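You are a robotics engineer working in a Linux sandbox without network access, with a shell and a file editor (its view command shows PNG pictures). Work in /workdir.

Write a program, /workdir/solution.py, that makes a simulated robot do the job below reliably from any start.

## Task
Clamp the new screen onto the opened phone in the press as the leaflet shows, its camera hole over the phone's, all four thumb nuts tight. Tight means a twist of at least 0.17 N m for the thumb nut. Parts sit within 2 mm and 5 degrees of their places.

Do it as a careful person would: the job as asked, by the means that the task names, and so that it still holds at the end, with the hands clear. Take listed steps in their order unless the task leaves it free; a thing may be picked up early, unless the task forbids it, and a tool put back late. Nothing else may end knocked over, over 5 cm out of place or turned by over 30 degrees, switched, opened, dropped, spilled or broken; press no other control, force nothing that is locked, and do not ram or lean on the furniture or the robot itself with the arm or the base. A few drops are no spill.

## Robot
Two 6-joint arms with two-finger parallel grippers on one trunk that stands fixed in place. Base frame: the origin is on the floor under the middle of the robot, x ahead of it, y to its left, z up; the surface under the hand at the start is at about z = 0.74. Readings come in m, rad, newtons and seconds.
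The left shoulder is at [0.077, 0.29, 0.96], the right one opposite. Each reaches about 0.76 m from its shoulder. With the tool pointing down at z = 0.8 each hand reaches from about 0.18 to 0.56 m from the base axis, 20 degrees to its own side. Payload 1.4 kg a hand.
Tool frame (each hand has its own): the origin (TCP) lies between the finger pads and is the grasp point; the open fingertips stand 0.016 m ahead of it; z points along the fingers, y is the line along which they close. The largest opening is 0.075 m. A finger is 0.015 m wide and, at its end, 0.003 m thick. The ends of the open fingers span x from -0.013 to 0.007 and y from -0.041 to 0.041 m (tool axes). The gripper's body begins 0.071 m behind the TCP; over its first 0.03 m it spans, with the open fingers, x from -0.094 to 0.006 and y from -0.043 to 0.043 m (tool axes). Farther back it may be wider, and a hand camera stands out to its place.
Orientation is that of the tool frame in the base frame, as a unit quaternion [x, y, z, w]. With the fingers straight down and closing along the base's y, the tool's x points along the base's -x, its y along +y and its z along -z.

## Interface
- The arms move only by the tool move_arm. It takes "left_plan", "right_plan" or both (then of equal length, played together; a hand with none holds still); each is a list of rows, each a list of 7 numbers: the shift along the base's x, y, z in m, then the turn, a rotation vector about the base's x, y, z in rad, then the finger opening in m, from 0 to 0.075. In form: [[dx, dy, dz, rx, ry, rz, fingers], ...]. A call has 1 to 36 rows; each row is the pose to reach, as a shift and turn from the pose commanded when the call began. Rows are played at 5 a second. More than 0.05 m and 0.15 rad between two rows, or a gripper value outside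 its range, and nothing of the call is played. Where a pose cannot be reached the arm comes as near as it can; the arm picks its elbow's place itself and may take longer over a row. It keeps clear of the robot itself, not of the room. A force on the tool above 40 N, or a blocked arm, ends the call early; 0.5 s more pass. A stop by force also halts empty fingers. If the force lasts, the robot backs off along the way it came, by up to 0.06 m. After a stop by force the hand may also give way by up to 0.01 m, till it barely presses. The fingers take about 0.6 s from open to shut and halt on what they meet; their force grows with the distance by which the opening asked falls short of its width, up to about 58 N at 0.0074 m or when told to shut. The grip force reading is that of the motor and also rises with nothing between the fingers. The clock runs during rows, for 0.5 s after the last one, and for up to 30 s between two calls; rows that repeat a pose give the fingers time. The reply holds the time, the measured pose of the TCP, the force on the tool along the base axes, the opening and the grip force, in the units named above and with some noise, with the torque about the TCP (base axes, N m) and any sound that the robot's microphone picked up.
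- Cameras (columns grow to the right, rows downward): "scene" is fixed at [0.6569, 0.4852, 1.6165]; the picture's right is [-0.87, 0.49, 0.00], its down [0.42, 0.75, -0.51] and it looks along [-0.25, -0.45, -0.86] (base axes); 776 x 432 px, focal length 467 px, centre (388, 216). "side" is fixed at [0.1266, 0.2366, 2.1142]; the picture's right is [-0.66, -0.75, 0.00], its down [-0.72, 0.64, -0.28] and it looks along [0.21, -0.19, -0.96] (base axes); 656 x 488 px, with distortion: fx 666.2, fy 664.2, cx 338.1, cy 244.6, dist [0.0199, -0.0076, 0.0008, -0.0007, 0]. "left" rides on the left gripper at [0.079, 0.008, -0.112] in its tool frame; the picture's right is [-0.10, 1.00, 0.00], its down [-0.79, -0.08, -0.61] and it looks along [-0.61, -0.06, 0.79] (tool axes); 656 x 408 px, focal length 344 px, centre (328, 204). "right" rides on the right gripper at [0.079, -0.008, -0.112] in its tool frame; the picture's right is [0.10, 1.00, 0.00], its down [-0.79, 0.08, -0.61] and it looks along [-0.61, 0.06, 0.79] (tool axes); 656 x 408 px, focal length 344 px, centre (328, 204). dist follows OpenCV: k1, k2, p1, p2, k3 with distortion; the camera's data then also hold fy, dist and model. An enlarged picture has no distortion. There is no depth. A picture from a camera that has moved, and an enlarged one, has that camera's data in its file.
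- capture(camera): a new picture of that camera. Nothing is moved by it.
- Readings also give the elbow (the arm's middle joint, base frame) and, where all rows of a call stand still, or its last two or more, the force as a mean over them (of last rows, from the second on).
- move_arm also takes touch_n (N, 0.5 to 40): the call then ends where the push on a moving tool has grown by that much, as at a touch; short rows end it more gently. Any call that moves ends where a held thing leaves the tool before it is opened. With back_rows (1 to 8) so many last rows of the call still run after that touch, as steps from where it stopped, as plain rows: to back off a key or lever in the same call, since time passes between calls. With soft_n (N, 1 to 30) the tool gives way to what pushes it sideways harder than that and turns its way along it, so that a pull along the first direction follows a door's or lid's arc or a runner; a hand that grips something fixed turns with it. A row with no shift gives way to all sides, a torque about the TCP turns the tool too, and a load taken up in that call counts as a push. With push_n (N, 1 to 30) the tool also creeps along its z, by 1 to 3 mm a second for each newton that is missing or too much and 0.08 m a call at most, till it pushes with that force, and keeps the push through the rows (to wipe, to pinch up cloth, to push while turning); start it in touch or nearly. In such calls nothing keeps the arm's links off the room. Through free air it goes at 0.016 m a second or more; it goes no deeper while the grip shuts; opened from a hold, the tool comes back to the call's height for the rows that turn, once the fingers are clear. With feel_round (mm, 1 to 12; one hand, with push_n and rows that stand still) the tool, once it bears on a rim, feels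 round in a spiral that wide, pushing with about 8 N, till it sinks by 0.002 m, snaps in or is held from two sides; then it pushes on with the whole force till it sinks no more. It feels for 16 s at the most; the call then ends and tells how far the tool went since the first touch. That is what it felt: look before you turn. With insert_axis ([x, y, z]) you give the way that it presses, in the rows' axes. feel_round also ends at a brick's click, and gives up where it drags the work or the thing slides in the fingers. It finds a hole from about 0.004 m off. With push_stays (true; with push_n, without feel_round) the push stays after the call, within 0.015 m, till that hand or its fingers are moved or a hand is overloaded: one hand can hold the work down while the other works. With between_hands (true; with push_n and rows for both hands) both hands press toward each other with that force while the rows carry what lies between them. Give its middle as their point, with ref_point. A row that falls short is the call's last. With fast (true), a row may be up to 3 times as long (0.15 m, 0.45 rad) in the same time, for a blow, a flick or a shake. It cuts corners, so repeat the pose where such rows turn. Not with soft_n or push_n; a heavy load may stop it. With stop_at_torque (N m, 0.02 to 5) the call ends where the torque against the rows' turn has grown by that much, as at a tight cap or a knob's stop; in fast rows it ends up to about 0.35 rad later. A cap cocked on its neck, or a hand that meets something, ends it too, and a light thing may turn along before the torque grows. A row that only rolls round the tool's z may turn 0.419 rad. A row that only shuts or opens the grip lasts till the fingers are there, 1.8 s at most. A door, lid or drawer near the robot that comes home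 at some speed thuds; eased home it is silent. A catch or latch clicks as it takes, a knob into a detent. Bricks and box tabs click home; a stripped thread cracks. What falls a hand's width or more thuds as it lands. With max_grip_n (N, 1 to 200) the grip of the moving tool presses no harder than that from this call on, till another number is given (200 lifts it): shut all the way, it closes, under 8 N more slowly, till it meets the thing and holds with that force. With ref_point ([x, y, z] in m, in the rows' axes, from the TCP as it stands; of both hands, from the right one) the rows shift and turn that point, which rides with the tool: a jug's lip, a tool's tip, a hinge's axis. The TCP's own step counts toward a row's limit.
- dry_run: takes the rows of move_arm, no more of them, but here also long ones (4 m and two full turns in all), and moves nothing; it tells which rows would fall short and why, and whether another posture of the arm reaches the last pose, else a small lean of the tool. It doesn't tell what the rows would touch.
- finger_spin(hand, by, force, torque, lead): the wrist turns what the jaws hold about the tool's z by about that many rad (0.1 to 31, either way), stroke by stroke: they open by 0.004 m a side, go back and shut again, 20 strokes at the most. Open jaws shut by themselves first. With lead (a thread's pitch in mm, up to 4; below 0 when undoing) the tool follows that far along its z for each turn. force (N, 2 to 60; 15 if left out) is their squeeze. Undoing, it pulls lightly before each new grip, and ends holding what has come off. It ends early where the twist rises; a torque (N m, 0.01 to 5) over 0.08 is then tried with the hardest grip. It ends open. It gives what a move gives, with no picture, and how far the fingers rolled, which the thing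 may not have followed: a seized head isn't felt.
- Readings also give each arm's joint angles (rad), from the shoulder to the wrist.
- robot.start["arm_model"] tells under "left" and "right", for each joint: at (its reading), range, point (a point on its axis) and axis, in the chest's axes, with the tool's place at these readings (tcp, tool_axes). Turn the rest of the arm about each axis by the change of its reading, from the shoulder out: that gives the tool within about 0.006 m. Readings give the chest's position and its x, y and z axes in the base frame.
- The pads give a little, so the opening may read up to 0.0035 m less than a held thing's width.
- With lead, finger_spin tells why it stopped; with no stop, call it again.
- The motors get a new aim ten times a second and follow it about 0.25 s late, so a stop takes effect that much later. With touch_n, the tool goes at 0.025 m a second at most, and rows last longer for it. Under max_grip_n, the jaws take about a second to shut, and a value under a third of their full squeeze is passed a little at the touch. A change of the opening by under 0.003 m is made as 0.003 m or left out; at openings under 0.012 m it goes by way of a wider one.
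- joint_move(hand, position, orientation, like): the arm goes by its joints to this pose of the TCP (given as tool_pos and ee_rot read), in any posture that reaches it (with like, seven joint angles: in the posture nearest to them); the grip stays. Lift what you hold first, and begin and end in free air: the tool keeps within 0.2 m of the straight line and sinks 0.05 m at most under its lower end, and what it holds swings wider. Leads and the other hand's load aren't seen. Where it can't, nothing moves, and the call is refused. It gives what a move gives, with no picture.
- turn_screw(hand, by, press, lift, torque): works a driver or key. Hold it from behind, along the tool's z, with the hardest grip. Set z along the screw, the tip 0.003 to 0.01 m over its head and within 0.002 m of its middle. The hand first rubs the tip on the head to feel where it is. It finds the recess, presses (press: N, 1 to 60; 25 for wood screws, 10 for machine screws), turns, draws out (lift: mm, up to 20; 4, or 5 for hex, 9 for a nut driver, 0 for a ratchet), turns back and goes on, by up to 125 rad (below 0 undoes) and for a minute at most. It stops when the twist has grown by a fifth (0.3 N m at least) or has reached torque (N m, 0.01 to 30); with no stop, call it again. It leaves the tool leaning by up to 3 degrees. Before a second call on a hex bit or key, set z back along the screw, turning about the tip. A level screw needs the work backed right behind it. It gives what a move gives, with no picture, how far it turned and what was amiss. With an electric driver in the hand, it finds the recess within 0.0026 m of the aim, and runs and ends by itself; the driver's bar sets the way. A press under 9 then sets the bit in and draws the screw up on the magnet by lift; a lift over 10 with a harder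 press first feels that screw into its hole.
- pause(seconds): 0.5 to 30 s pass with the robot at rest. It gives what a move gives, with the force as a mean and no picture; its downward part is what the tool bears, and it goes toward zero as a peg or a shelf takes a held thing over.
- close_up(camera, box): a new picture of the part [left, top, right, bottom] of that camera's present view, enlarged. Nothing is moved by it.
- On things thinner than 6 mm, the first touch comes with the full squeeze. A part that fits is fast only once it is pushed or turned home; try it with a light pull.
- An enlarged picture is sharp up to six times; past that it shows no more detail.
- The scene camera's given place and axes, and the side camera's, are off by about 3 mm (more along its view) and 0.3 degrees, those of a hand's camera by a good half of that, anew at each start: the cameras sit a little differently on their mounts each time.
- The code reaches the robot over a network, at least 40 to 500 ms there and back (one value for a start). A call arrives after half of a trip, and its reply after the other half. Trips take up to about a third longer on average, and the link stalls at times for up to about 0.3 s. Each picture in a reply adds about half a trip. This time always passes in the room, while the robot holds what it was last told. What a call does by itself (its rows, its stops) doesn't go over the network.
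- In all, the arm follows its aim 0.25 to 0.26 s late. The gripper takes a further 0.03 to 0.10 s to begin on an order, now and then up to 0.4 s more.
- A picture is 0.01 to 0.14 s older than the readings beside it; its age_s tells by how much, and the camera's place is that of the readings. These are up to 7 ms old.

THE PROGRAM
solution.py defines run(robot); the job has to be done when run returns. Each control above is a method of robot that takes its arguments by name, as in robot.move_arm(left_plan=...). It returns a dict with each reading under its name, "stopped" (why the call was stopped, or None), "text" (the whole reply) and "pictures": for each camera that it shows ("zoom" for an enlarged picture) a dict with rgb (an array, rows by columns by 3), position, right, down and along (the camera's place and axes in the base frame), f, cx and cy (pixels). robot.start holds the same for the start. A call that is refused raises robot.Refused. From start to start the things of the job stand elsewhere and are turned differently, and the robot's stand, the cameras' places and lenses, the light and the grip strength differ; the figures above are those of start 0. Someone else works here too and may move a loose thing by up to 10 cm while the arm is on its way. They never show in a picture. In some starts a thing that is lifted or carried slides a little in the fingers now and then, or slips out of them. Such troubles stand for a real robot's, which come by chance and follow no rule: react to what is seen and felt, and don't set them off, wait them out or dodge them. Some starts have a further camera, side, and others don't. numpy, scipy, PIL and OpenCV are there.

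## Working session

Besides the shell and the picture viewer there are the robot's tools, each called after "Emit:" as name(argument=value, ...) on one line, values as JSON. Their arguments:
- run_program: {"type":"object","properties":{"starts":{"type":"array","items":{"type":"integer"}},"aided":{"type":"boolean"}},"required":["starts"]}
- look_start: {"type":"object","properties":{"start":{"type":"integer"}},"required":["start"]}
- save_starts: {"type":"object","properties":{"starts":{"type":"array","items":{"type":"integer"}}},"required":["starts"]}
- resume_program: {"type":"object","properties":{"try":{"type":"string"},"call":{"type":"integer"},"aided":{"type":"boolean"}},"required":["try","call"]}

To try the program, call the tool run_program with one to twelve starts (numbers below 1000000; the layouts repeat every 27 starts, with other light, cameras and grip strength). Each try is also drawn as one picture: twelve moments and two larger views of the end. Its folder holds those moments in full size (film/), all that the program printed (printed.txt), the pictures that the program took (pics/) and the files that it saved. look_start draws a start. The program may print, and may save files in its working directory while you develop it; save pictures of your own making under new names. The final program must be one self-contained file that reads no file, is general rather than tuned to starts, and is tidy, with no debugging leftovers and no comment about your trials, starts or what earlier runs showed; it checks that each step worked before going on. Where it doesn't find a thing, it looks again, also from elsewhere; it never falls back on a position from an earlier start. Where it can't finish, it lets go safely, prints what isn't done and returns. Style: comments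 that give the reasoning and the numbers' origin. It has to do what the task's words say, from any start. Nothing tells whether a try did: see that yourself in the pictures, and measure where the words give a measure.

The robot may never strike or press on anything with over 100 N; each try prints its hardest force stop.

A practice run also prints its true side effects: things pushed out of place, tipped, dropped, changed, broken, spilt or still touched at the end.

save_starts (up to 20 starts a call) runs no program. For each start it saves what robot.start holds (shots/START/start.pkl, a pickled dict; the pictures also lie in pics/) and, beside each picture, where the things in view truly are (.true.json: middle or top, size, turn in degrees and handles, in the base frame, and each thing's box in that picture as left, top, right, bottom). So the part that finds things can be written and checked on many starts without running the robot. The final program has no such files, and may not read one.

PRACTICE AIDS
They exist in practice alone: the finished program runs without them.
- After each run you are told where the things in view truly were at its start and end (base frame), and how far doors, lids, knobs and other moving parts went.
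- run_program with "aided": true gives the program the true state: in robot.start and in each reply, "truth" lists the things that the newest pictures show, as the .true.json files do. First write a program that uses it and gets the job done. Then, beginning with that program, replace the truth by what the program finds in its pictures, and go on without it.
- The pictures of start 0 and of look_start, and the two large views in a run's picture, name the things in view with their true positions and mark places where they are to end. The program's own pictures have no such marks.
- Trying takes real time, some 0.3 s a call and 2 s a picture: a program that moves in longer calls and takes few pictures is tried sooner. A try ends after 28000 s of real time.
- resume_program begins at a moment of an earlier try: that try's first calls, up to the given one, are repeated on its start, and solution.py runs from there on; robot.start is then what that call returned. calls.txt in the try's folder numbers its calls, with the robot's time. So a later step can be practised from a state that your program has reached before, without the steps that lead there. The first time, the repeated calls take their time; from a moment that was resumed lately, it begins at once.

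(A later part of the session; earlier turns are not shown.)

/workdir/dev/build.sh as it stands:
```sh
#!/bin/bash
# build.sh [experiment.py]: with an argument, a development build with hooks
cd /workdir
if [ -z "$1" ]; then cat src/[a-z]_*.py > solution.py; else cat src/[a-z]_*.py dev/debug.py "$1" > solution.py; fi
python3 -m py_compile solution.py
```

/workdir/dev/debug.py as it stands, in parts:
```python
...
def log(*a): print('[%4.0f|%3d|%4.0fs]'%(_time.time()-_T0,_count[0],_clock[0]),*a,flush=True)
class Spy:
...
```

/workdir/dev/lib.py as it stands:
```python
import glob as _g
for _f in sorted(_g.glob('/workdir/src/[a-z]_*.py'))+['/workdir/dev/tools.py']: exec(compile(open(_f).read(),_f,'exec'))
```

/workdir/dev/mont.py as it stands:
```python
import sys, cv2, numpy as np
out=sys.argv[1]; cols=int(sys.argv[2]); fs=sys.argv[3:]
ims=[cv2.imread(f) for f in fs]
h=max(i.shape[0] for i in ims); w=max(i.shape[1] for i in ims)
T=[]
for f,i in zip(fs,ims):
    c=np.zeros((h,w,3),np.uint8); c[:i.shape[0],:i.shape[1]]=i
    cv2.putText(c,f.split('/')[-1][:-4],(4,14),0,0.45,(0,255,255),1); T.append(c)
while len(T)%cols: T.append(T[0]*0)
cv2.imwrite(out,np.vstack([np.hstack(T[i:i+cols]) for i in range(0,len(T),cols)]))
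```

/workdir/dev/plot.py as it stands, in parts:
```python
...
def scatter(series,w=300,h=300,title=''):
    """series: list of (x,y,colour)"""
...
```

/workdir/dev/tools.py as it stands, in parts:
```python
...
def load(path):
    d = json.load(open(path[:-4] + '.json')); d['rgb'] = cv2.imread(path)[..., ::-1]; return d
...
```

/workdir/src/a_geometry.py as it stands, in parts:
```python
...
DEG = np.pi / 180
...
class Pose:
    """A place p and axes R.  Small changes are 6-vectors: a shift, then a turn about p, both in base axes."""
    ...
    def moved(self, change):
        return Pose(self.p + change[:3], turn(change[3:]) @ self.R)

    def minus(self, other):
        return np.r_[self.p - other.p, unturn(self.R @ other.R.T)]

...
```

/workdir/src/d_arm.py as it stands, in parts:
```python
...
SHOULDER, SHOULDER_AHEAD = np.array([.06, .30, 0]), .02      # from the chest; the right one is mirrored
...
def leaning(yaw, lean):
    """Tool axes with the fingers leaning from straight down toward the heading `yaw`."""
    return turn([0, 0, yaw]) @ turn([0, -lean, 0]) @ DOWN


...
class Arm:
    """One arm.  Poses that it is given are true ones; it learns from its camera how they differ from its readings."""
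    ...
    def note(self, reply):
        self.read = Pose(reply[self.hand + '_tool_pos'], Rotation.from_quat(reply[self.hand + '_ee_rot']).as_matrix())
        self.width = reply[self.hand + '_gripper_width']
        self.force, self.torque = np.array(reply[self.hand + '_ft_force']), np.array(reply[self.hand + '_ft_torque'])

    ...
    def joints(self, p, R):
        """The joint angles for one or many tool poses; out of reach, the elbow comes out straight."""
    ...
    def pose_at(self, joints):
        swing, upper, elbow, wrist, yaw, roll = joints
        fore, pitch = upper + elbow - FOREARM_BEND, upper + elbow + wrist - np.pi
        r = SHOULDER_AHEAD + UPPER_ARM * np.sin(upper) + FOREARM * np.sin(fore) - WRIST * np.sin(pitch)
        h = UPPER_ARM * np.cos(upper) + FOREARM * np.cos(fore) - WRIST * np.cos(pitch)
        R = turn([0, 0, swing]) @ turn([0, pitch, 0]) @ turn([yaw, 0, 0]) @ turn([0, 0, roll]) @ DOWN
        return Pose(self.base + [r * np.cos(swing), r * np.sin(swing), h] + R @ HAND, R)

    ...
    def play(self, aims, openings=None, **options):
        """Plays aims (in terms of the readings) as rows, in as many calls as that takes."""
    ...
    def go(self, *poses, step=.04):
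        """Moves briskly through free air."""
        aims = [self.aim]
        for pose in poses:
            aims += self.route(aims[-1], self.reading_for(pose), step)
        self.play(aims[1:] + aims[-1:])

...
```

Emit:
run_program(starts=[0,7], aided=true)

```text
start 0: the program ran to its end; ended at 253 s after 100 calls; force stops 0; side effects: none; picture: runs/020_start0/film.png
truly, at the start (base frame, m): red press pad middle [0.515, -0.192, 0.748], turned -95.0 degrees; gold opened phone middle [0.535, 0.25, 0.748], turned -84.0 degrees; white-rimmed screen middle [0.53, 0.26, 0.754], turned -175.0 degrees; clear press plate middle [0.525, -0.085, 0.762], turned -95.0 degrees; thumb nut middle [0.426, -0.033, 0.751], turned -95.0 degrees; thumb nut middle [0.421, -0.085, 0.751], turned -95.0 degrees; thumb nut middle [0.416, -0.137, 0.751], turned -95.0 degrees; thumb nut middle [0.411, -0.188, 0.751], turned -95.0 degrees; screen press bed middle [0.51, 0.09, 0.769], turned -90.0 degrees; blue parts tray middle [0.53, 0.296, 0.745], turned -84.0 degrees; blue parts tray middle [0.497, -0.118, 0.745], turned -95.0 degrees
truly, at the end (base frame, m): red press pad middle [0.515, -0.192, 0.748], turned -95.0 degrees; gold opened phone middle [0.535, 0.25, 0.748], turned -84.0 degrees; white-rimmed screen middle [0.53, 0.26, 0.754], turned -175.0 degrees; clear press plate middle [0.525, -0.085, 0.762], turned -95.0 degrees; thumb nut middle [0.426, -0.033, 0.751], turned -95.0 degrees; thumb nut middle [0.421, -0.085, 0.751], turned -95.0 degrees; thumb nut middle [0.416, -0.137, 0.751], turned -95.0 degrees; thumb nut middle [0.411, -0.188, 0.751], turned -95.0 degrees; screen press bed middle [0.51, 0.09, 0.769], turned -90.0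 degrees; blue parts tray middle [0.53, 0.296, 0.745], turned -84.0 degrees; blue parts tray middle [0.497, -0.118, 0.745], turned -95.0 degrees; screen press leaflet middle [0.777, 0.136, 0.873], turned -94.0 degrees

start 7: the program ran to its end; ended at 237 s after 100 calls; force stops 0; side effects: none; picture: runs/020_start7/film.png
truly, at the start (base frame, m): red press pad middle [0.514, -0.283, 0.748], turned -93.0 degrees; gold opened phone middle [0.52, 0.166, 0.748], turned -85.0 degrees; white-rimmed screen middle [0.474, 0.178, 0.754], turned -130.0 degrees; clear press plate middle [0.52, -0.175, 0.762], turned -93.0 degrees; thumb nut middle [0.418, -0.128, 0.751], turned -93.0 degrees; thumb nut middle [0.416, -0.18, 0.751], turned -93.0 degrees; thumb nut middle [0.413, -0.231, 0.751], turned -93.0 degrees; thumb nut middle [0.41, -0.283, 0.751], turned -93.0 degrees; blue parts tray middle [0.493, -0.21, 0.745], turned -93.0 degrees; screen press bed middle [0.51, -0.01, 0.769], turned -90.0 degrees; blue parts tray middle [0.516, 0.212, 0.745], turned -85.0 degrees
truly, at the end (base frame, m): red press pad middle [0.514, -0.283, 0.748], turned -93.0 degrees; gold opened phone middle [0.52, 0.166, 0.748], turned -85.0 degrees; white-rimmed screen middle [0.474, 0.178, 0.754], turned -130.0 degrees; clear press plate middle [0.52, -0.175, 0.762], turned -93.0 degrees; thumb nut middle [0.418, -0.128, 0.751], turned -93.0 degrees; thumb nut middle [0.416, -0.18, 0.751], turned -93.0 degrees; thumb nut middle [0.413, -0.231, 0.751], turned -93.0 degrees; thumb nut middle [0.41, -0.283, 0.751], turned -93.0 degrees; blue parts tray middle [0.516, 0.212, 0.745], turned -85.0 degrees; screen press bed middle [0.51, -0.01, 0.769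], turned -90.0 degrees; blue parts tray middle [0.493, -0.21, 0.745], turned -93.0 degrees; screen press leaflet middle [0.772, -0.054, 0.873], turned -92.0 degrees
```

```bash
cd /workdir && cat > dev/an7.py <<'EOF'
import pickle,numpy as np,sys,cv2,glob
sys.path.insert(0,'dev'); from plot import scatter
rows=[]
for f in sorted(glob.glob('runs/020_*/log.pkl')):
    D=[x for x in pickle.load(open(f,'rb')) if x[0]]
    E=np.array([x[2] for x in D])*1e3
    rows.append(np.hstack([scatter([(np.arange(len(E)),E[:,j],(0,0,0),1)],500,200,f[5:15]+' xyz'[j+1]) for j in range(3)]))
    for k in range(3):
        e=E[24*k:24*k+24]; print(f,D[24*k][0],e.std(0).round(2),np.diff(e,axis=0).std(0).round(2))
cv2.imwrite('dev/m.png',np.vstack(rows))
EOF
python3 dev/an7.py
```

```text
runs/020_start0/log.pkl 1 [0.46 0.48 0.72 2.16 3.5  2.17] [0.48 0.55 0.61 2.95 4.84 3.34]
runs/020_start0/log.pkl 5 [0.38 0.66 0.44 1.76 2.54 2.35] [0.36 0.69 0.44 2.26 2.97 3.64]
runs/020_start0/log.pkl w [0.33 0.29 0.5  2.61 2.95 1.97] [0.41 0.38 0.57 3.61 4.87 2.99]
runs/020_start7/log.pkl 1 [0.66 0.51 0.53 2.05 2.72 1.88] [0.43 0.47 0.49 2.83 2.95 3.33]
runs/020_start7/log.pkl 5 [0.44 0.49 0.6  2.36 2.45 1.69] [0.33 0.63 0.49 3.61 2.58 2.6 ]
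runs/020_start7/log.pkl w [0.47 0.48 0.36 2.52 2.25 2.28] [0.4  0.62 0.45 2.73 2.95 3.32]
```

View /workdir/dev/m.png

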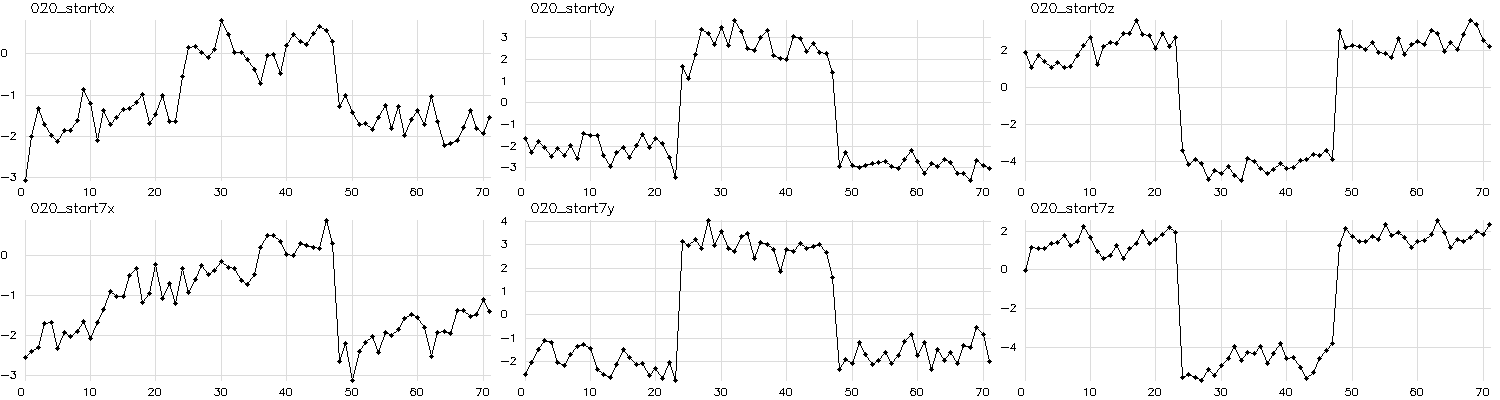

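```bash
cd /workdir && cat > dev/an6.py <<'EOF'
exec(open('/workdir/dev/lib.py').read())
from scipy.optimize import least_squares
D=pickle.load(open('runs/018_start7/log.pkl','rb'))
class A0(Arm):
    def __init__(s,side): s.base=np.array([0,0,.96])+SHOULDER*[1,side,1]
for hand,side,sg,off in [('left',1,[-1,1,1,1,1,1],[0,0,0,0,-np.pi/2,0]),('right',-1,[1,1,1,1,-1,-1],[0,0,0,0,np.pi/2,0])]:
    arm=A0(side); d=[x for x in D if x[0]==hand][:55]; d=[x for x in d if x[1]=='step']
    Q=np.array([np.array(x[4])[[0,1,3,4,5,6]]*sg+off for x in d])*1e3; A=np.array([x[2][-1] for x in d])*1e3
    q0=A.mean(0)/1e3; J=np.array([arm.pose_at(q0+1e-5*e).minus(arm.pose_at(q0))/1e-5 for e in np.eye(6)]).T
    u,s,vt=np.linalg.svd(J); print(hand,s,vt[-1],u[:,-1]); v=vt[-1]
    # j4 has the smallest band: its lag shows the aim
    lag=(A-Q)[1:]; 
    for j in (1,2,3):
        X=np.c_[np.ones(len(lag)),np.clip((A[1:]-Q[:-1])[:,j],-1,1)*0+np.clip((Q[1:]-Q[:-1])[:,j],-2,2),(A[1:]-Q[:-1])@v,(A[1:]-A[:-1])@v,lag[:,j][np.r_[0,0:len(lag)-1]]]
        ok=np.abs((Q[1:]-Q[:-1])[:,j])>2.5
        for cols in ([0,1],[0,1,2],[0,1,3],[0,1,2,3],[0,1,2,3,4]):
            c=np.linalg.lstsq(X[ok][:,cols],lag[ok,j],rcond=None)[0]; print(' j',j+1,ok.sum(),cols,c,np.std(lag[ok,j]-X[ok][:,cols]@c).round(1))
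EOF
python3 dev/an6.py; head -20 runs/019_start7/printed.txt
```

```text
left [1.87 1.45 1.01 0.36 0.32 0.07] [ 0.01 -0.39  0.81 -0.44 -0.   -0.01] [-0.76  0.58 -0.16 -0.15 -0.22 -0.04]
 j 2 13 [0, 1] [4.41 6.25] 12.0
 j 2 13 [0, 1, 2] [ 1.55  4.31 -0.29] 11.1
 j 2 13 [0, 1, 3] [ 5.66  5.02 -0.37] 10.4
 j 2 13 [0, 1, 2, 3] [ 4.83  4.72 -0.07 -0.32] 10.4
 j 2 13 [0, 1, 2, 3, 4] [ 3.82  5.06 -0.18 -0.2  -0.17] 10.3
 j 3 33 [0, 1] [-10.77   1.68] 9.1
 j 3 33 [0, 1, 2] [-5.53 -0.9   0.38] 6.8
 j 3 33 [0, 1, 3] [-10.42   0.43   0.19] 8.7
 j 3 33 [0, 1, 2, 3] [-5.24 -0.67  0.41 -0.07] 6.8
 j 3 33 [0, 1, 2, 3, 4] [-4.46 -0.55  0.18  0.17  0.31] 6.6
 j 4 38 [0, 1] [7.4  1.18] 6.4
 j 4 38 [0, 1, 2] [ 5.1   0.34 -0.16] 5.8
 j 4 38 [0, 1, 3] [ 7.33  0.94 -0.06] 6.3
 j 4 38 [0, 1, 2, 3] [ 4.3   0.36 -0.22  0.09] 5.6
 j 4 38 [0, 1, 2, 3, 4] [ 4.49  0.4  -0.3   0.16 -0.19] 5.6
right [1.82 1.44 1.01 0.3  0.29 0.12] [ 0.    0.39 -0.8   0.45 -0.   -0.  ] [ 0.92  0.22  0.17 -0.07  0.27  0.  ]
 j 2 13 [0, 1] [-1.17  7.08] 2.4
 j 2 13 [0, 1, 2] [-1.47  6.91  0.04] 2.3
 j 2 13 [0, 1, 3] [-1.21  6.87  0.04] 2.3
 j 2 13 [0, 1, 2, 3] [-1.14  6.87 -0.01  0.05] 2.3
 j 2 13 [0, 1, 2, 3, 4] [-1.8   6.5   0.02  0.14  0.14] 2.2
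 j 3 18 [0, 1] [-4.35  2.62] 4.7
 j 3 18 [0, 1, 2] [-2.76  0.77 -0.23] 4.4
 j 3 18 [0, 1, 3] [-4.25  1.69 -0.12] 4.6
 j 3 18 [0, 1, 2, 3] [-2.83  0.77 -0.21 -0.01] 4.4
 j 3 18 [0, 1, 2, 3, 4] [-3.04  0.53 -0.49  0.22 -0.37] 4.0
 j 4 35 [0, 1] [4.06 0.98] 3.6
 j 4 35 [0, 1, 2] [3.89 0.86 0.03] 3.5
 j 4 35 [0, 1, 3] [4.13 0.78 0.06] 3.5
 j 4 35 [0, 1, 2, 3] [ 4.9   0.91 -0.12  0.15] 3.4
 j 4 35 [0, 1, 2, 3, 4] [ 4.8   0.96 -0.13  0.16  0.05] 3.4
one row   [ -9.6 -17.6  17.7 -10.0  -5.7  -5.8] [ -2.7  -4.9   5.0] 4.4
one row   [ -4.6 -26.6  29.7 -21.0 -10.7  -7.8] [ -1.3  -3.6   6.4] 6.1
one row   [ -6.6 -22.6  22.7 -12.0  -3.7  -7.8] [ -2.0  -3.5   6.3] 7.9
one row   [ -4.6 -21.6  24.7 -14.0  -8.7  -7.8] [ -2.4  -3.1   5.0] 9.8
one row   [ -6.6 -33.6  38.7 -23.0  -6.7  -5.8] [ -2.8  -3.3   6.7] 11.6
one row   [ -6.6 -29.6  36.7 -19.0  -6.7  -5.8] [ -3.0  -3.1   6.2] 13.3
one row   [ -6.6 -15.6   8.7  -9.0  -8.7  -5.8] [ -0.6  -4.8   6.2] 15.0
one row   [ -4.6 -15.6  13.7  -9.0  -8.7  -7.8] [ -1.4  -3.7   4.4] 16.8
six rows  [ -6.6 -14.6   1.7  -5.0  -5.7  -9.8] [  0.5  -4.7   7.5] 19.5
six rows  [ -6.6 -12.6  -3.3  -3.0  -8.7  -5.8] [  0.9  -5.8   8.4] 22.2
six rows  [ -6.6  -8.6 -10.3  -2.0  -3.7  -4.8] [  2.1  -5.6   8.3] 25.1
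six rows  [ -4.6  -8.6  -0.3  -5.0  -6.7  -7.8] [  0.3  -4.9   5.4] 27.9
six rows  [ -4.6 -15.6   5.7  -7.0  -3.7  -5.8] [  1.0  -3.8   7.5] 30.6
six rows  [ -4.6 -22.6  29.7 -17.0  -1.7  -5.8] [ -2.0  -1.3   4.0] 33.3
one call  [ -2.6 -21.6  25.7 -16.0  -6.7  -7.8] [ -1.7  -1.8   4.4] 34.5
one call  [ -2.6 -26.6  38.7 -23.0  -6.7  -9.8] [ -2.3  -1.2   4.1] 35.6
one call  [ -4.6 -24.6  27.7 -16.0  -5.7  -5.8] [ -1.8  -2.3   5.5] 36.8
one call  [ -6.6 -19.6   5.7  -3.0  -5.7  -4.8] [ -0.4  -4.7   8.6] 38.0
one call  [ -6.6 -17.6  12.7  -7.0  -5.7  -4.8] [ -1.8  -4.3   6.1] 39.1
one call  [ -6.6 -22.6  25.7 -12.0  -8.7  -5.8] [ -3.4  -2.8   4.5] 40.5
```

```bash
cd /workdir && cat > dev/x2.py <<'EOF'
import pickle
def run(robot):
    R=Spy(robot); data=[]
    hand='left'; arm=Arm(R,hand)
    def do(tag,qs,**k):
        aims=[arm.pose_at(q) for q in qs]
        rows=[[*map(float,a.minus(arm.aim)),.075] for a in aims]
        rep=R.move_arm(**{hand+'_plan':rows},**k); arm.note(rep); arm.aim=aims[-1]
        data.append((tag,qs[-1].copy(),arm.read.minus(arm.aim),rep[hand+'_joint angles'],rep['time_s']))
    for name,p,lean in [('compact',(.40,.1,.86),15),('extended',(.52,0,.84),24)]:
        G=Pose(p,leaning(0,lean*DEG)); arm.go(G); q0=arm.joints(G.p,G.R); print(q0)
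        B=np.array([20,50,-50,30,20,20])*1e-3
        for k in range(16): do(name+' brisk',[q0-B]*2+[q0])
        d=np.array([5,-6,-7,-7,5,5])*1e-3; q=q0-d*10; do('',[q]); R.pause(seconds=10); q=q+d*5; do('',[q])
        for k in range(22):
            q=q+d; do(name+' slow',[q]*2)
    pickle.dump(data,open('log.pkl','wb'))
EOF
dev/build.sh dev/x2.py
```

```text
(no output)
```

Emit:
run_program(starts=[7], aided=true)

```text
start 7: the program crashed; ended at 21 s after 18 calls; force stops 0; side effects: none; picture: runs/021_start7/film.png
truly, at the start (base frame, m): red press pad middle [0.514, -0.283, 0.748], turned -93.0 degrees; gold opened phone middle [0.52, 0.166, 0.748], turned -85.0 degrees; white-rimmed screen middle [0.474, 0.178, 0.754], turned -130.0 degrees; clear press plate middle [0.52, -0.175, 0.762], turned -93.0 degrees; thumb nut middle [0.418, -0.128, 0.751], turned -93.0 degrees; thumb nut middle [0.416, -0.18, 0.751], turned -93.0 degrees; thumb nut middle [0.413, -0.231, 0.751], turned -93.0 degrees; thumb nut middle [0.41, -0.283, 0.751], turned -93.0 degrees; blue parts tray middle [0.493, -0.21, 0.745], turned -93.0 degrees; screen press bed middle [0.51, -0.01, 0.769], turned -90.0 degrees; blue parts tray middle [0.516, 0.212, 0.745], turned -85.0 degrees
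truly, at the end (base frame, m): red press pad middle [0.514, -0.283, 0.748], turned -93.0 degrees; gold opened phone middle [0.52, 0.166, 0.748], turned -85.0 degrees; white-rimmed screen middle [0.474, 0.178, 0.754], turned -130.0 degrees; clear press plate middle [0.52, -0.175, 0.762], turned -93.0 degrees; thumb nut middle [0.418, -0.128, 0.751], turned -93.0 degrees; thumb nut middle [0.416, -0.18, 0.751], turned -93.0 degrees; thumb nut middle [0.413, -0.231, 0.751], turned -93.0 degrees; thumb nut middle [0.41, -0.283, 0.751], turned -93.0 degrees; screen press bed middle [0.51, -0.01, 0.769], turned -90.0 degrees; blue parts tray middle [0.516, 0.212, 0.745], turned -85.0 degrees; blue parts tray middle [0.493, -0.21, 0.745], turned -93.0 degrees; screen press leaflet middle [0.772, -0.054, 0.873], turned -92.0 degrees
[-0.5325099   0.47970792  1.69600549  0.73900585  0.13178284  0.51747496]
Traceback (most recent call last):
  File "solution.py", line 902, in run
    d=np.array([5,-6,-7,-7,5,5])*1e-3; q=q0-d*10; do('',[q]); R.pause(seconds=10); q=q+d*5; do('',[q])
                                                  ~~^^^^^^^^
  File "solution.py", line 896, in do
    rep=R.move_arm(**{hand+'_plan':rows},**k); arm.note(rep); arm.aim=aims[-1]
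  File "solution.py", line 847, in g
    _count[0]+=1; rep=f(**k)
                      ~^^^^^
Refused: row 1 steps farther than a row can; nothing moved
```

```bash
cd /workdir && cat > dev/an7.py <<'EOF'
import pickle,numpy as np,sys,cv2,glob
sys.path.insert(0,'dev'); from plot import scatter
np.set_printoptions(precision=2,suppress=True,linewidth=200)
rows=[]
sg=np.array([-1,1,1,1,1,1]);off=np.array([0,0,0,0,-np.pi/2,0])
for f in sorted(glob.glob('runs/021_*/log.pkl')):
    D=[x for x in pickle.load(open(f,'rb')) if x[0]]
    E=np.array([x[2] for x in D])*1e3; L=np.array([np.array(x[3])[[0,1,3,4,5,6]]*sg+off-x[1] for x in D])*1e3
    rows.append(np.hstack([scatter([(np.arange(len(E)),E[:,j],(0,0,0),1)],500,200,'xyz'[j]) for j in range(3)]))
    rows.append(np.hstack([scatter([(np.arange(len(E)),L[:,j],(0,0,0),1)],500,200,'j%d'%(j+1)) for j in range(3)]))
    rows.append(np.hstack([scatter([(np.arange(len(E)),L[:,j],(0,0,0),1)],500,200,'j%d'%(j+1)) for j in range(3,6)]))
    for tag in dict.fromkeys(x[0] for x in D):
        m=np.array([x[0]==tag for x in D]); print(tag,E[m].std(0),L[m].std(0),L[m].mean(0))
cv2.imwrite('dev/m.png',np.vstack(rows))
EOF
python3 dev/an7.py
```

```text
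Traceback (most recent call last):
  File "/workdir/dev/an7.py", line 14, in <module>
    cv2.imwrite('dev/m.png',np.vstack(rows))
                            ~~~~~~~~~^^^^^^
ValueError: need at least one array to concatenate
```

View /workdir/dev/m.png

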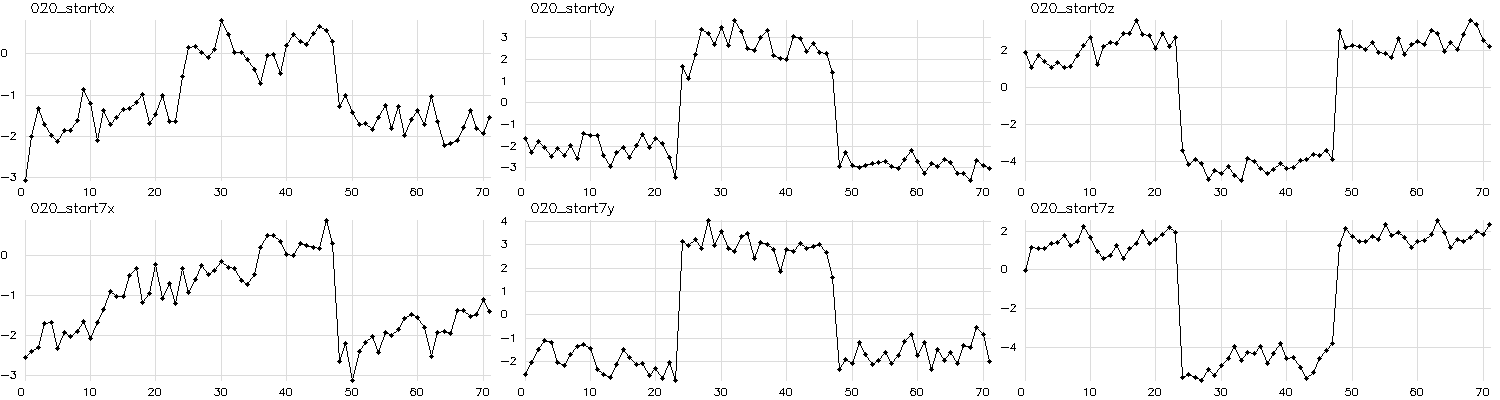

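```bash
cd /workdir && sed -i "s/q=q0-d\*10; do('',\[q\])/q=q0-d*10; do('',[q0-d*5,q])/" dev/x2.py && dev/build.sh dev/x2.py && sed -i 's/021_/022_/' dev/an7.py
```

```text
(no output)
```

Emit:
run_program(starts=[7], aided=true)

```text
start 7: the program ran to its end; ended at 109 s after 84 calls; force stops 0; side effects: none; picture: runs/022_start7/film.png
truly, at the start (base frame, m): red press pad middle [0.514, -0.283, 0.748], turned -93.0 degrees; gold opened phone middle [0.52, 0.166, 0.748], turned -85.0 degrees; white-rimmed screen middle [0.474, 0.178, 0.754], turned -130.0 degrees; clear press plate middle [0.52, -0.175, 0.762], turned -93.0 degrees; thumb nut middle [0.418, -0.128, 0.751], turned -93.0 degrees; thumb nut middle [0.416, -0.18, 0.751], turned -93.0 degrees; thumb nut middle [0.413, -0.231, 0.751], turned -93.0 degrees; thumb nut middle [0.41, -0.283, 0.751], turned -93.0 degrees; blue parts tray middle [0.493, -0.21, 0.745], turned -93.0 degrees; screen press bed middle [0.51, -0.01, 0.769], turned -90.0 degrees; blue parts tray middle [0.516, 0.212, 0.745], turned -85.0 degrees
truly, at the end (base frame, m): red press pad middle [0.514, -0.283, 0.748], turned -93.0 degrees; gold opened phone middle [0.52, 0.166, 0.748], turned -85.0 degrees; white-rimmed screen middle [0.474, 0.178, 0.754], turned -130.0 degrees; clear press plate middle [0.52, -0.175, 0.762], turned -93.0 degrees; thumb nut middle [0.418, -0.128, 0.751], turned -93.0 degrees; thumb nut middle [0.416, -0.18, 0.751], turned -93.0 degrees; thumb nut middle [0.413, -0.231, 0.751], turned -93.0 degrees; thumb nut middle [0.41, -0.283, 0.751], turned -93.0 degrees; screen press bed middle [0.51, -0.01, 0.769], turned -90.0 degrees; screen press leaflet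 middle [0.772, -0.054, 0.873], turned -92.0 degrees; blue parts tray middle [0.493, -0.21, 0.745], turned -93.0 degrees; blue parts tray middle [0.516, 0.212, 0.745], turned -85.0 degrees
[-0.5325099   0.47970792  1.69600549  0.73900585  0.13178284  0.51747496]
[-0.60643335  1.05116533  0.80611316  0.93359987  0.23394377  0.56479984]
```

```bash
cd /workdir && python3 dev/an7.py
```

```text
compact brisk [0.75 0.5  0.6  2.04 1.64 2.2 ] [1.22 3.32 4.41 2.5  1.75 2.29] [ -5.49 -18.52  17.93  -9.88  -5.52  -5.97]
compact slow [0.81 0.59 1.27 1.79 2.83 2.22] [1.29 3.74 6.03 3.32 2.47 2.  ] [-2.63 16.06  9.95  5.22 -7.67 -8.57]
extended brisk [0.86 0.71 1.59 1.65 4.21 1.89] [1.68 4.72 9.59 6.67 2.16 1.79] [ -6.32 -21.92  21.57 -11.72  -5.55  -6.49]
extended slow [1.02 1.31 1.8  3.01 4.3  1.75] [1.4  3.6  8.48 5.25 2.33 2.39] [-2.38 15.79 15.66 -0.74 -7.38 -8.98]
```

View /workdir/dev/m.png

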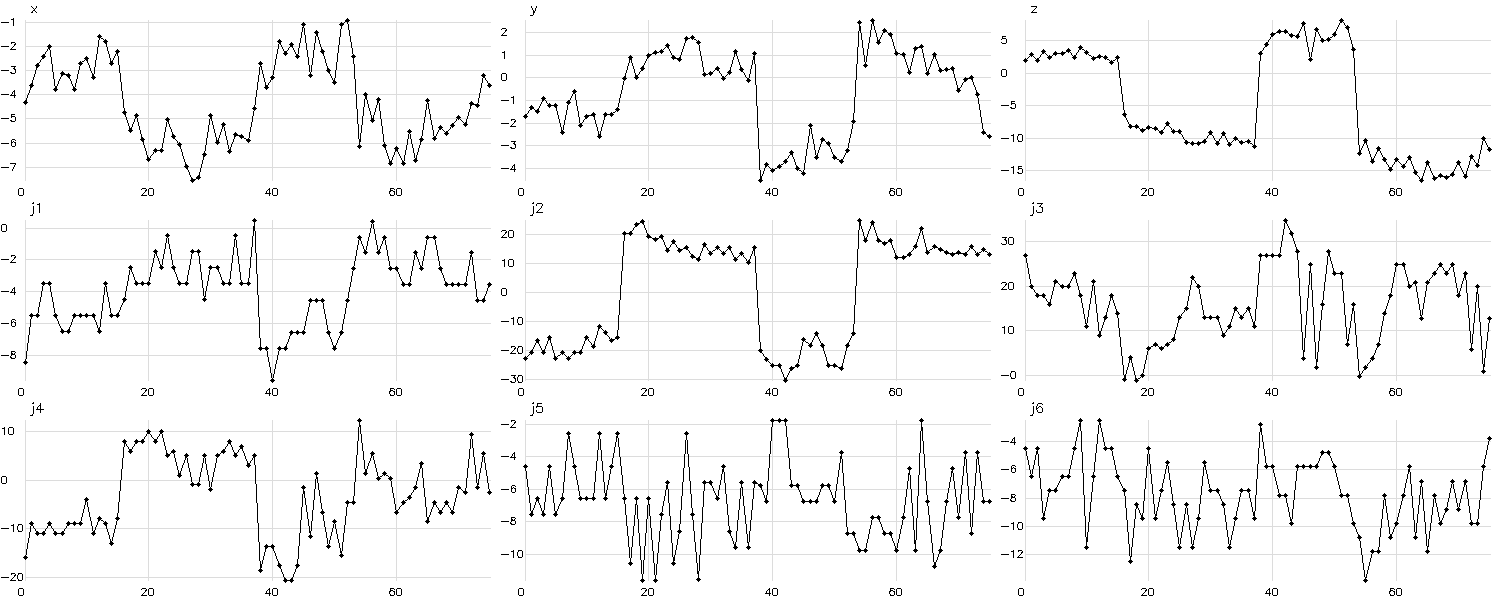

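```bash
cd /workdir && cat > dev/x2.py <<'EOF'
import pickle
def run(robot):
    R=Spy(robot); data=[]
    np.set_printoptions(precision=1,suppress=True,linewidth=200,formatter={'float':lambda x:'%4.1f'%x})
    hand='left'; arm=Arm(R,hand); rng=np.random.default_rng(0)
    b=np.array([3.5,16,8.5,5.5,6,7])*1e-3
    bias=np.zeros(6)
    for name,p,lean in [('mid',(.47,.05,.80),22),('extended',(.52,0,.80),24),('far',(.575,0,.80),32)]:
        G=Pose(p,leaning(0,lean*DEG)); arm.go(G); print(name,arm.joints(G.p,G.R).round(2).tolist())
        for variant in (1,2):
          for g in range(4):
            goal=G.moved(np.r_[rng.normal(size=3)*.003,0,0,rng.normal()*.01]); out=[]
            for it in range(8):
                q=arm.joints(arm.read.p,arm.read.R); lag=arm.joints(arm.aim.p,arm.aim.R)-q
                bias=np.clip(bias,lag-b,lag+b)
                if variant==1: e=arm.joints(goal.p,goal.R)-q
                else:
                    J=np.array([arm.pose_at(q+1e-5*k).minus(arm.pose_at(q))/1e-5 for k in np.eye(6)]).T
                    W=np.array([1,1,.7,.06,.06,.1]); Jw=J*W[:,None]
                    e=np.linalg.solve(Jw.T@Jw+np.diag([.03,.06,.06,.02,.01,.01])**2,Jw.T@(W*goal.minus(arm.read)))
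                arm.play([arm.pose_at(q+e+bias+b*np.tanh(e/.0015))])
                d=arm.read.minus(goal); out.append(d)
            out=np.array(out)
            print(variant,'xy',np.hypot(out[:,0],out[:,1])*1e3,'z',out[:,2]*1e3,'yaw',out[-3:,5]/DEG,'tilt',np.hypot(out[-3:,3],out[-3:,4])/DEG)
EOF
dev/build.sh dev/x2.py
```

```text
(no output)
```

Emit:
run_program(starts=[7], aided=true)

```text
start 7: the program ran to its end; ended at 156 s after 195 calls; force stops 0; side effects: none; picture: runs/023_start7/film.png
truly, at the start (base frame, m): red press pad middle [0.514, -0.283, 0.748], turned -93.0 degrees; gold opened phone middle [0.52, 0.166, 0.748], turned -85.0 degrees; white-rimmed screen middle [0.474, 0.178, 0.754], turned -130.0 degrees; clear press plate middle [0.52, -0.175, 0.762], turned -93.0 degrees; thumb nut middle [0.418, -0.128, 0.751], turned -93.0 degrees; thumb nut middle [0.416, -0.18, 0.751], turned -93.0 degrees; thumb nut middle [0.413, -0.231, 0.751], turned -93.0 degrees; thumb nut middle [0.41, -0.283, 0.751], turned -93.0 degrees; blue parts tray middle [0.493, -0.21, 0.745], turned -93.0 degrees; screen press bed middle [0.51, -0.01, 0.769], turned -90.0 degrees; blue parts tray middle [0.516, 0.212, 0.745], turned -85.0 degrees
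truly, at the end (base frame, m): red press pad middle [0.514, -0.283, 0.748], turned -93.0 degrees; gold opened phone middle [0.52, 0.166, 0.748], turned -85.0 degrees; white-rimmed screen middle [0.474, 0.178, 0.754], turned -130.0 degrees; clear press plate middle [0.52, -0.175, 0.762], turned -93.0 degrees; thumb nut middle [0.418, -0.128, 0.751], turned -93.0 degrees; thumb nut middle [0.416, -0.18, 0.751], turned -93.0 degrees; thumb nut middle [0.413, -0.231, 0.751], turned -93.0 degrees; thumb nut middle [0.41, -0.283, 0.751], turned -93.0 degrees; screen press bed middle [0.51, -0.01, 0.769], turned -90.0 degrees; screen press leaflet middle [0.772, -0.054, 0.873], turned -92.0 degrees; blue parts tray middle [0.493, -0.21, 0.745], turned -93.0 degrees; blue parts tray middle [0.516, 0.212, 0.745], turned -85.0 degrees

2 xy [ 1.4  1.3  1.2  1.3  0.7  1.3  0.4  0.4] z [-0.5 -0.1  0.9  0.2  0.5  0.4  0.2  0.4] yaw [ 0.1 -0.1  0.0] tilt [ 0.3  0.3  0.3]
2 xy [ 0.6  0.2  0.8  0.4  0.2  1.2  1.3  1.0] z [ 1.1  0.6 -0.8  0.4 -0.1  0.2 -2.5 -0.9] yaw [-0.0 -0.1  0.0] tilt [ 0.1  0.4  0.3]
extended [-0.61, 1.08, 0.91, 0.8, 0.23, 0.56]
1 xy [ 0.4  1.3  2.9  1.0  0.7  0.3  0.2  1.8] z [-1.2 -1.6  6.2 -1.2 -2.1 -0.8 -1.1  5.4] yaw [ 0.0  0.0  0.2] tilt [ 0.1  0.1  0.2]
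1 xy [ 1.7  0.5  1.5  1.2  2.1  2.6  0.7  1.9] z [ 0.5  0.3 -0.5  0.9  1.0 -2.8  1.2  3.8] yaw [-0.1 -0.0 -0.1] tilt [ 0.5  0.1  0.4]
1 xy [ 2.8  2.4  1.6  2.8  2.1  1.5  0.4  0.8] z [-3.7 -3.6  3.6  2.2 -0.4  1.3  0.7 -1.2] yaw [-0.1 -0.1 -0.1] tilt [ 0.2  0.1  0.1]
1 xy [ 0.3  1.0  1.0  3.4  2.5  1.2  2.4  1.4] z [ 1.5  0.6  1.2 -2.9  1.2 -3.3 -0.8  3.2] yaw [-0.2  0.3 -0.1] tilt [ 0.4  0.1  0.2]
2 xy [ 2.5  4.2  1.2  2.0  1.4  0.6  1.5  0.2] z [ 2.4 -6.2 -4.8  1.1  0.4  0.5 -0.4  0.4] yaw [ 0.1  0.1  0.0] tilt [ 0.5  0.6  0.4]
2 xy [ 2.1  2.6  1.0  1.0  0.6  1.2  1.4  1.0] z [ 0.8 -2.6 -2.4 -2.1  0.9 -0.6  0.3 -2.4] yaw [ 0.1  0.3 -0.1] tilt [ 0.5  0.4  0.3]
2 xy [ 0.7  2.1  0.8  1.1  2.8  0.6  1.7  0.4] z [ 2.5  1.3 -0.9  1.4  1.5  0.1 -0.9 -0.0] yaw [ 0.1 -0.0  0.0] tilt [ 0.5  0.2  0.2]
2 xy [ 2.3  0.9  1.2  1.4  0.6  1.2  0.2  0.9] z [ 1.9  1.6  0.9  1.0  1.4  1.1  0.3  0.9] yaw [-0.0 -0.1  0.0] tilt [ 0.6  0.1  0.2]
far [-0.57, 1.21, 0.69, 0.76, 0.29, 0.5]
1 xy [ 2.6  1.4  3.1  1.4  0.8  3.4  0.2  0.1] z [ 0.6  0.8 -1.2  0.3  0.1  1.2 -0.8 -1.5] yaw [-0.1  0.2 -0.4] tilt [ 0.8  0.1  0.2]
1 xy [ 2.3  0.6  1.0  1.0  0.7  0.8  1.5  0.5] z [ 5.0 -1.6  0.5 -1.1 -2.2  3.3  0.1 -2.9] yaw [ 0.1  0.0  0.1] tilt [ 0.2  0.2  0.3]
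1 xy [ 3.6  1.2  1.2  1.3  0.5  1.2  1.5  1.6] z [-9.4  0.0 -2.5  4.6 -4.0 -4.4  0.4  7.9] yaw [-0.1 -0.0 -0.0] tilt [ 0.0  0.4  0.4]
1 xy [ 1.3  2.5  1.6  0.7  0.4  1.0  1.5  2.2] z [-1.5  2.9  2.3 -0.8  1.8  0.1  3.6  4.7] yaw [-0.1  0.1 -0.0] tilt [ 0.3  0.2  0.5]
2 xy [ 0.5  2.1  1.4  0.8  0.5  0.8  0.3  1.1] z [-0.9 -1.8 -0.1 -0.6  0.1 -0.7 -0.3  0.8] yaw [-0.1 -0.1 -0.1] tilt [ 0.7  0.7  0.6]
2 xy [ 0.1  1.8  0.5  1.8  1.3  1.1  0.1  1.9] z [-2.0 -2.6  0.4 -0.1 -0.1  1.4  0.3  0.5] yaw [ 0.2 -0.1  0.5] tilt [ 0.1  0.2  0.1]
2 xy [ 0.4  1.8  2.2  2.7  1.0  1.2  0.5  0.1] z [-0.2 -1.7  2.6 -1.4 -0.2  0.8 -2.0  1.7] yaw [-0.1 -0.0 -0.0] tilt [ 0.3  0.1  0.1]
2 xy [ 1.3  0.9  0.5  0.2  0.8  0.6  1.4  1.6] z [ 1.5  1.0  1.1  1.2 -1.6  2.0  1.0  1.0] yaw [ 0.0 -0.2 -0.1] tilt [ 0.6  0.7  0.7]
```

```bash
cd /workdir && head -12 runs/023_start7/printed.txt
```

```text
mid [-0.57, 0.8, 1.44, 0.58, 0.2, 0.54]
1 xy [ 1.1  0.5  0.5  0.2  0.7  0.4  1.5  0.5] z [-2.3 -1.5  0.5 -0.1  0.3  0.2 -0.5  0.3] yaw [-0.1 -0.0 -0.0] tilt [ 0.1  0.4  0.1]
1 xy [ 2.2  2.4  1.9  1.1  1.3  0.5  0.6  0.5] z [-0.6 -0.6 -0.2 -0.0  0.2  0.2  0.1  1.1] yaw [-0.0  0.2 -0.1] tilt [ 0.3  0.3  0.0]
1 xy [ 2.1  2.8  1.1  0.4  0.8  1.7  1.8  1.1] z [ 2.2  0.8  1.0 -1.1  1.2 -0.7  2.3  0.4] yaw [-0.1  0.1 -0.0] tilt [ 0.4  0.1  0.2]
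1 xy [ 3.3  0.4  1.3  0.7  0.5  2.4  1.5  1.5] z [-4.5  2.0  1.2  0.8  0.8 -2.0 -0.8 -1.2] yaw [ 0.0 -0.0 -0.0] tilt [ 0.6  0.4  0.4]
2 xy [ 0.7  0.3  0.7  1.4  0.3  0.7  0.4  0.5] z [-1.3 -0.6  1.3  1.2  0.5  0.1  0.4  0.2] yaw [-0.0  0.1 -0.2] tilt [ 0.3  0.2  0.2]
2 xy [ 0.8  0.3  0.1  0.1  0.8  1.1  0.6  0.6] z [-0.8 -0.1 -0.4 -0.6 -0.9 -0.7 -1.0 -0.9] yaw [-0.1 -0.1 -0.1] tilt [ 0.2  0.1  0.1]
2 xy [ 1.4  1.3  1.2  1.3  0.7  1.3  0.4  0.4] z [-0.5 -0.1  0.9  0.2  0.5  0.4  0.2  0.4] yaw [ 0.1 -0.1  0.0] tilt [ 0.3  0.3  0.3]
2 xy [ 0.6  0.2  0.8  0.4  0.2  1.2  1.3  1.0] z [ 1.1  0.6 -0.8  0.4 -0.1  0.2 -2.5 -0.9] yaw [-0.0 -0.1  0.0] tilt [ 0.1  0.4  0.3]
extended [-0.61, 1.08, 0.91, 0.8, 0.23, 0.56]
1 xy [ 0.4  1.3  2.9  1.0  0.7  0.3  0.2  1.8] z [-1.2 -1.6  6.2 -1.2 -2.1 -0.8 -1.1  5.4] yaw [ 0.0  0.0  0.2] tilt [ 0.1  0.1  0.2]
1 xy [ 1.7  0.5  1.5  1.2  2.1  2.6  0.7  1.9] z [ 0.5  0.3 -0.5  0.9  1.0 -2.8  1.2  3.8] yaw [-0.1 -0.0 -0.1] tilt [ 0.5  0.1  0.4]
```

View /workdir/start0/pics/000_scene.png

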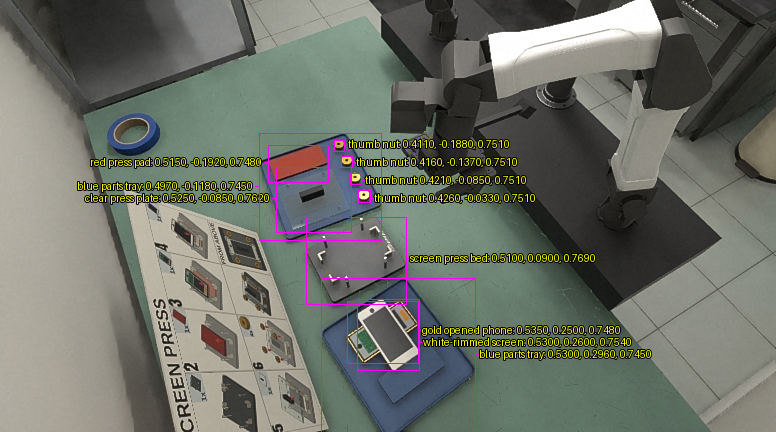

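```bash
cd /workdir && ls runs/016_start7 | head -50; python3 dev/mont.py dev/m.png 2 runs/016_start7/v005_j_partstray52.jpg runs/016_start7/v006_j_phonetray46.jpg runs/016_start7/v019_look.jpg runs/016_start7/v023_look.jpg; python3 - <<'EOF'
import pickle,glob
s=pickle.load(open('/workdir/shots/3/start.pkl','rb'))
print(s.keys()); print(s['arm_model']['left'])
EOF
```

```text
calls.txt
film
film.png
pics
printed.txt
solution.py
v004_j_bed65.jpg
v005_j_partstray35.jpg
v005_j_partstray52.jpg
v006_j_phonetray42.jpg
v006_j_phonetray46.jpg
v007_j_screen78.jpg
v007_j_screen94.jpg
v008_j_phone65.jpg
v008_j_phone83.jpg
v009_j_pad90.jpg
v010_j_plate85.jpg
v011_j_nut75.jpg
v012_j_nut76.jpg
v013_j_nut75.jpg
v014_j_nut76.jpg
v015_cal.jpg
v016_cal.jpg
v018_look.jpg
v019_look.jpg
v021_look.jpg
v023_look.jpg
v025_look.jpg
v027_look.jpg
v029_look.jpg
v031_look.jpg
v033_look.jpg
v035_look.jpg
v037_look.jpg
v039_look.jpg
v041_look.jpg
v045_look.jpg
v046_look.jpg
v048_look.jpg
v050_look.jpg
v052_look.jpg
v054_look.jpg
v056_look.jpg
v058_look.jpg
v060_look.jpg
v062_look.jpg
v064_look.jpg
v066_look.jpg
v068_look.jpg
dict_keys(['stopped', 'text', 'time_s', 'left_tool_pos', 'left_ee_rot', 'left_ft_force', 'left_ft_torque', 'left_gripper_width', 'left_grip_force', 'left_joint angles', 'left_elbow', 'right_tool_pos', 'right_ee_rot', 'right_ft_force', 'right_ft_torque', 'right_gripper_width', 'right_grip_force', 'right_joint angles', 'right_elbow', 'chest position', 'chest axes', 'pictures', 'arm_model'])
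{'at': [0.81071, 0.37961, 0.0, 1.31493, 1.43693, 1.5776, 0.80355], 'range': [[-2.58309, 3.01942], [-1.53589, 2.05949], [0.0, 0.0], [0.03491, 3.05433], [-1.53589, 1.53589], [0.03491, 3.10669], [-2.05949, 2.05949]], 'point': [[0.06, 0.3, -0.0409], [0.0738, 0.2855, 0.0], [0.0738, 0.2855, 0.0], [0.1412, 0.2146, 0.2452], [0.3138, 0.033, 0.2745], [0.3416, 0.0039, 0.2009], [0.3148, 0.0324, 0.1652]], 'axis': [[0.0, 0.0, -1.0], [0.7247, 0.689, 0.0], [0.0, 0.0, 0.0], [0.7247, 0.689, 0.0], [0.7247, 0.689, 0.0], [0.689, -0.7247, 0.0101], [-0.0119, 0.0026, 0.9999]], 'slides': [False, False, False, False, False, False, False], 'tcp': [0.2723, 0.0324, 0.0337], 'tool_axes': [[-0.9999, 0.007, -0.0119], [0.007, 1.0, -0.0025], [0.0119, -0.0026, -0.9999]]}
```

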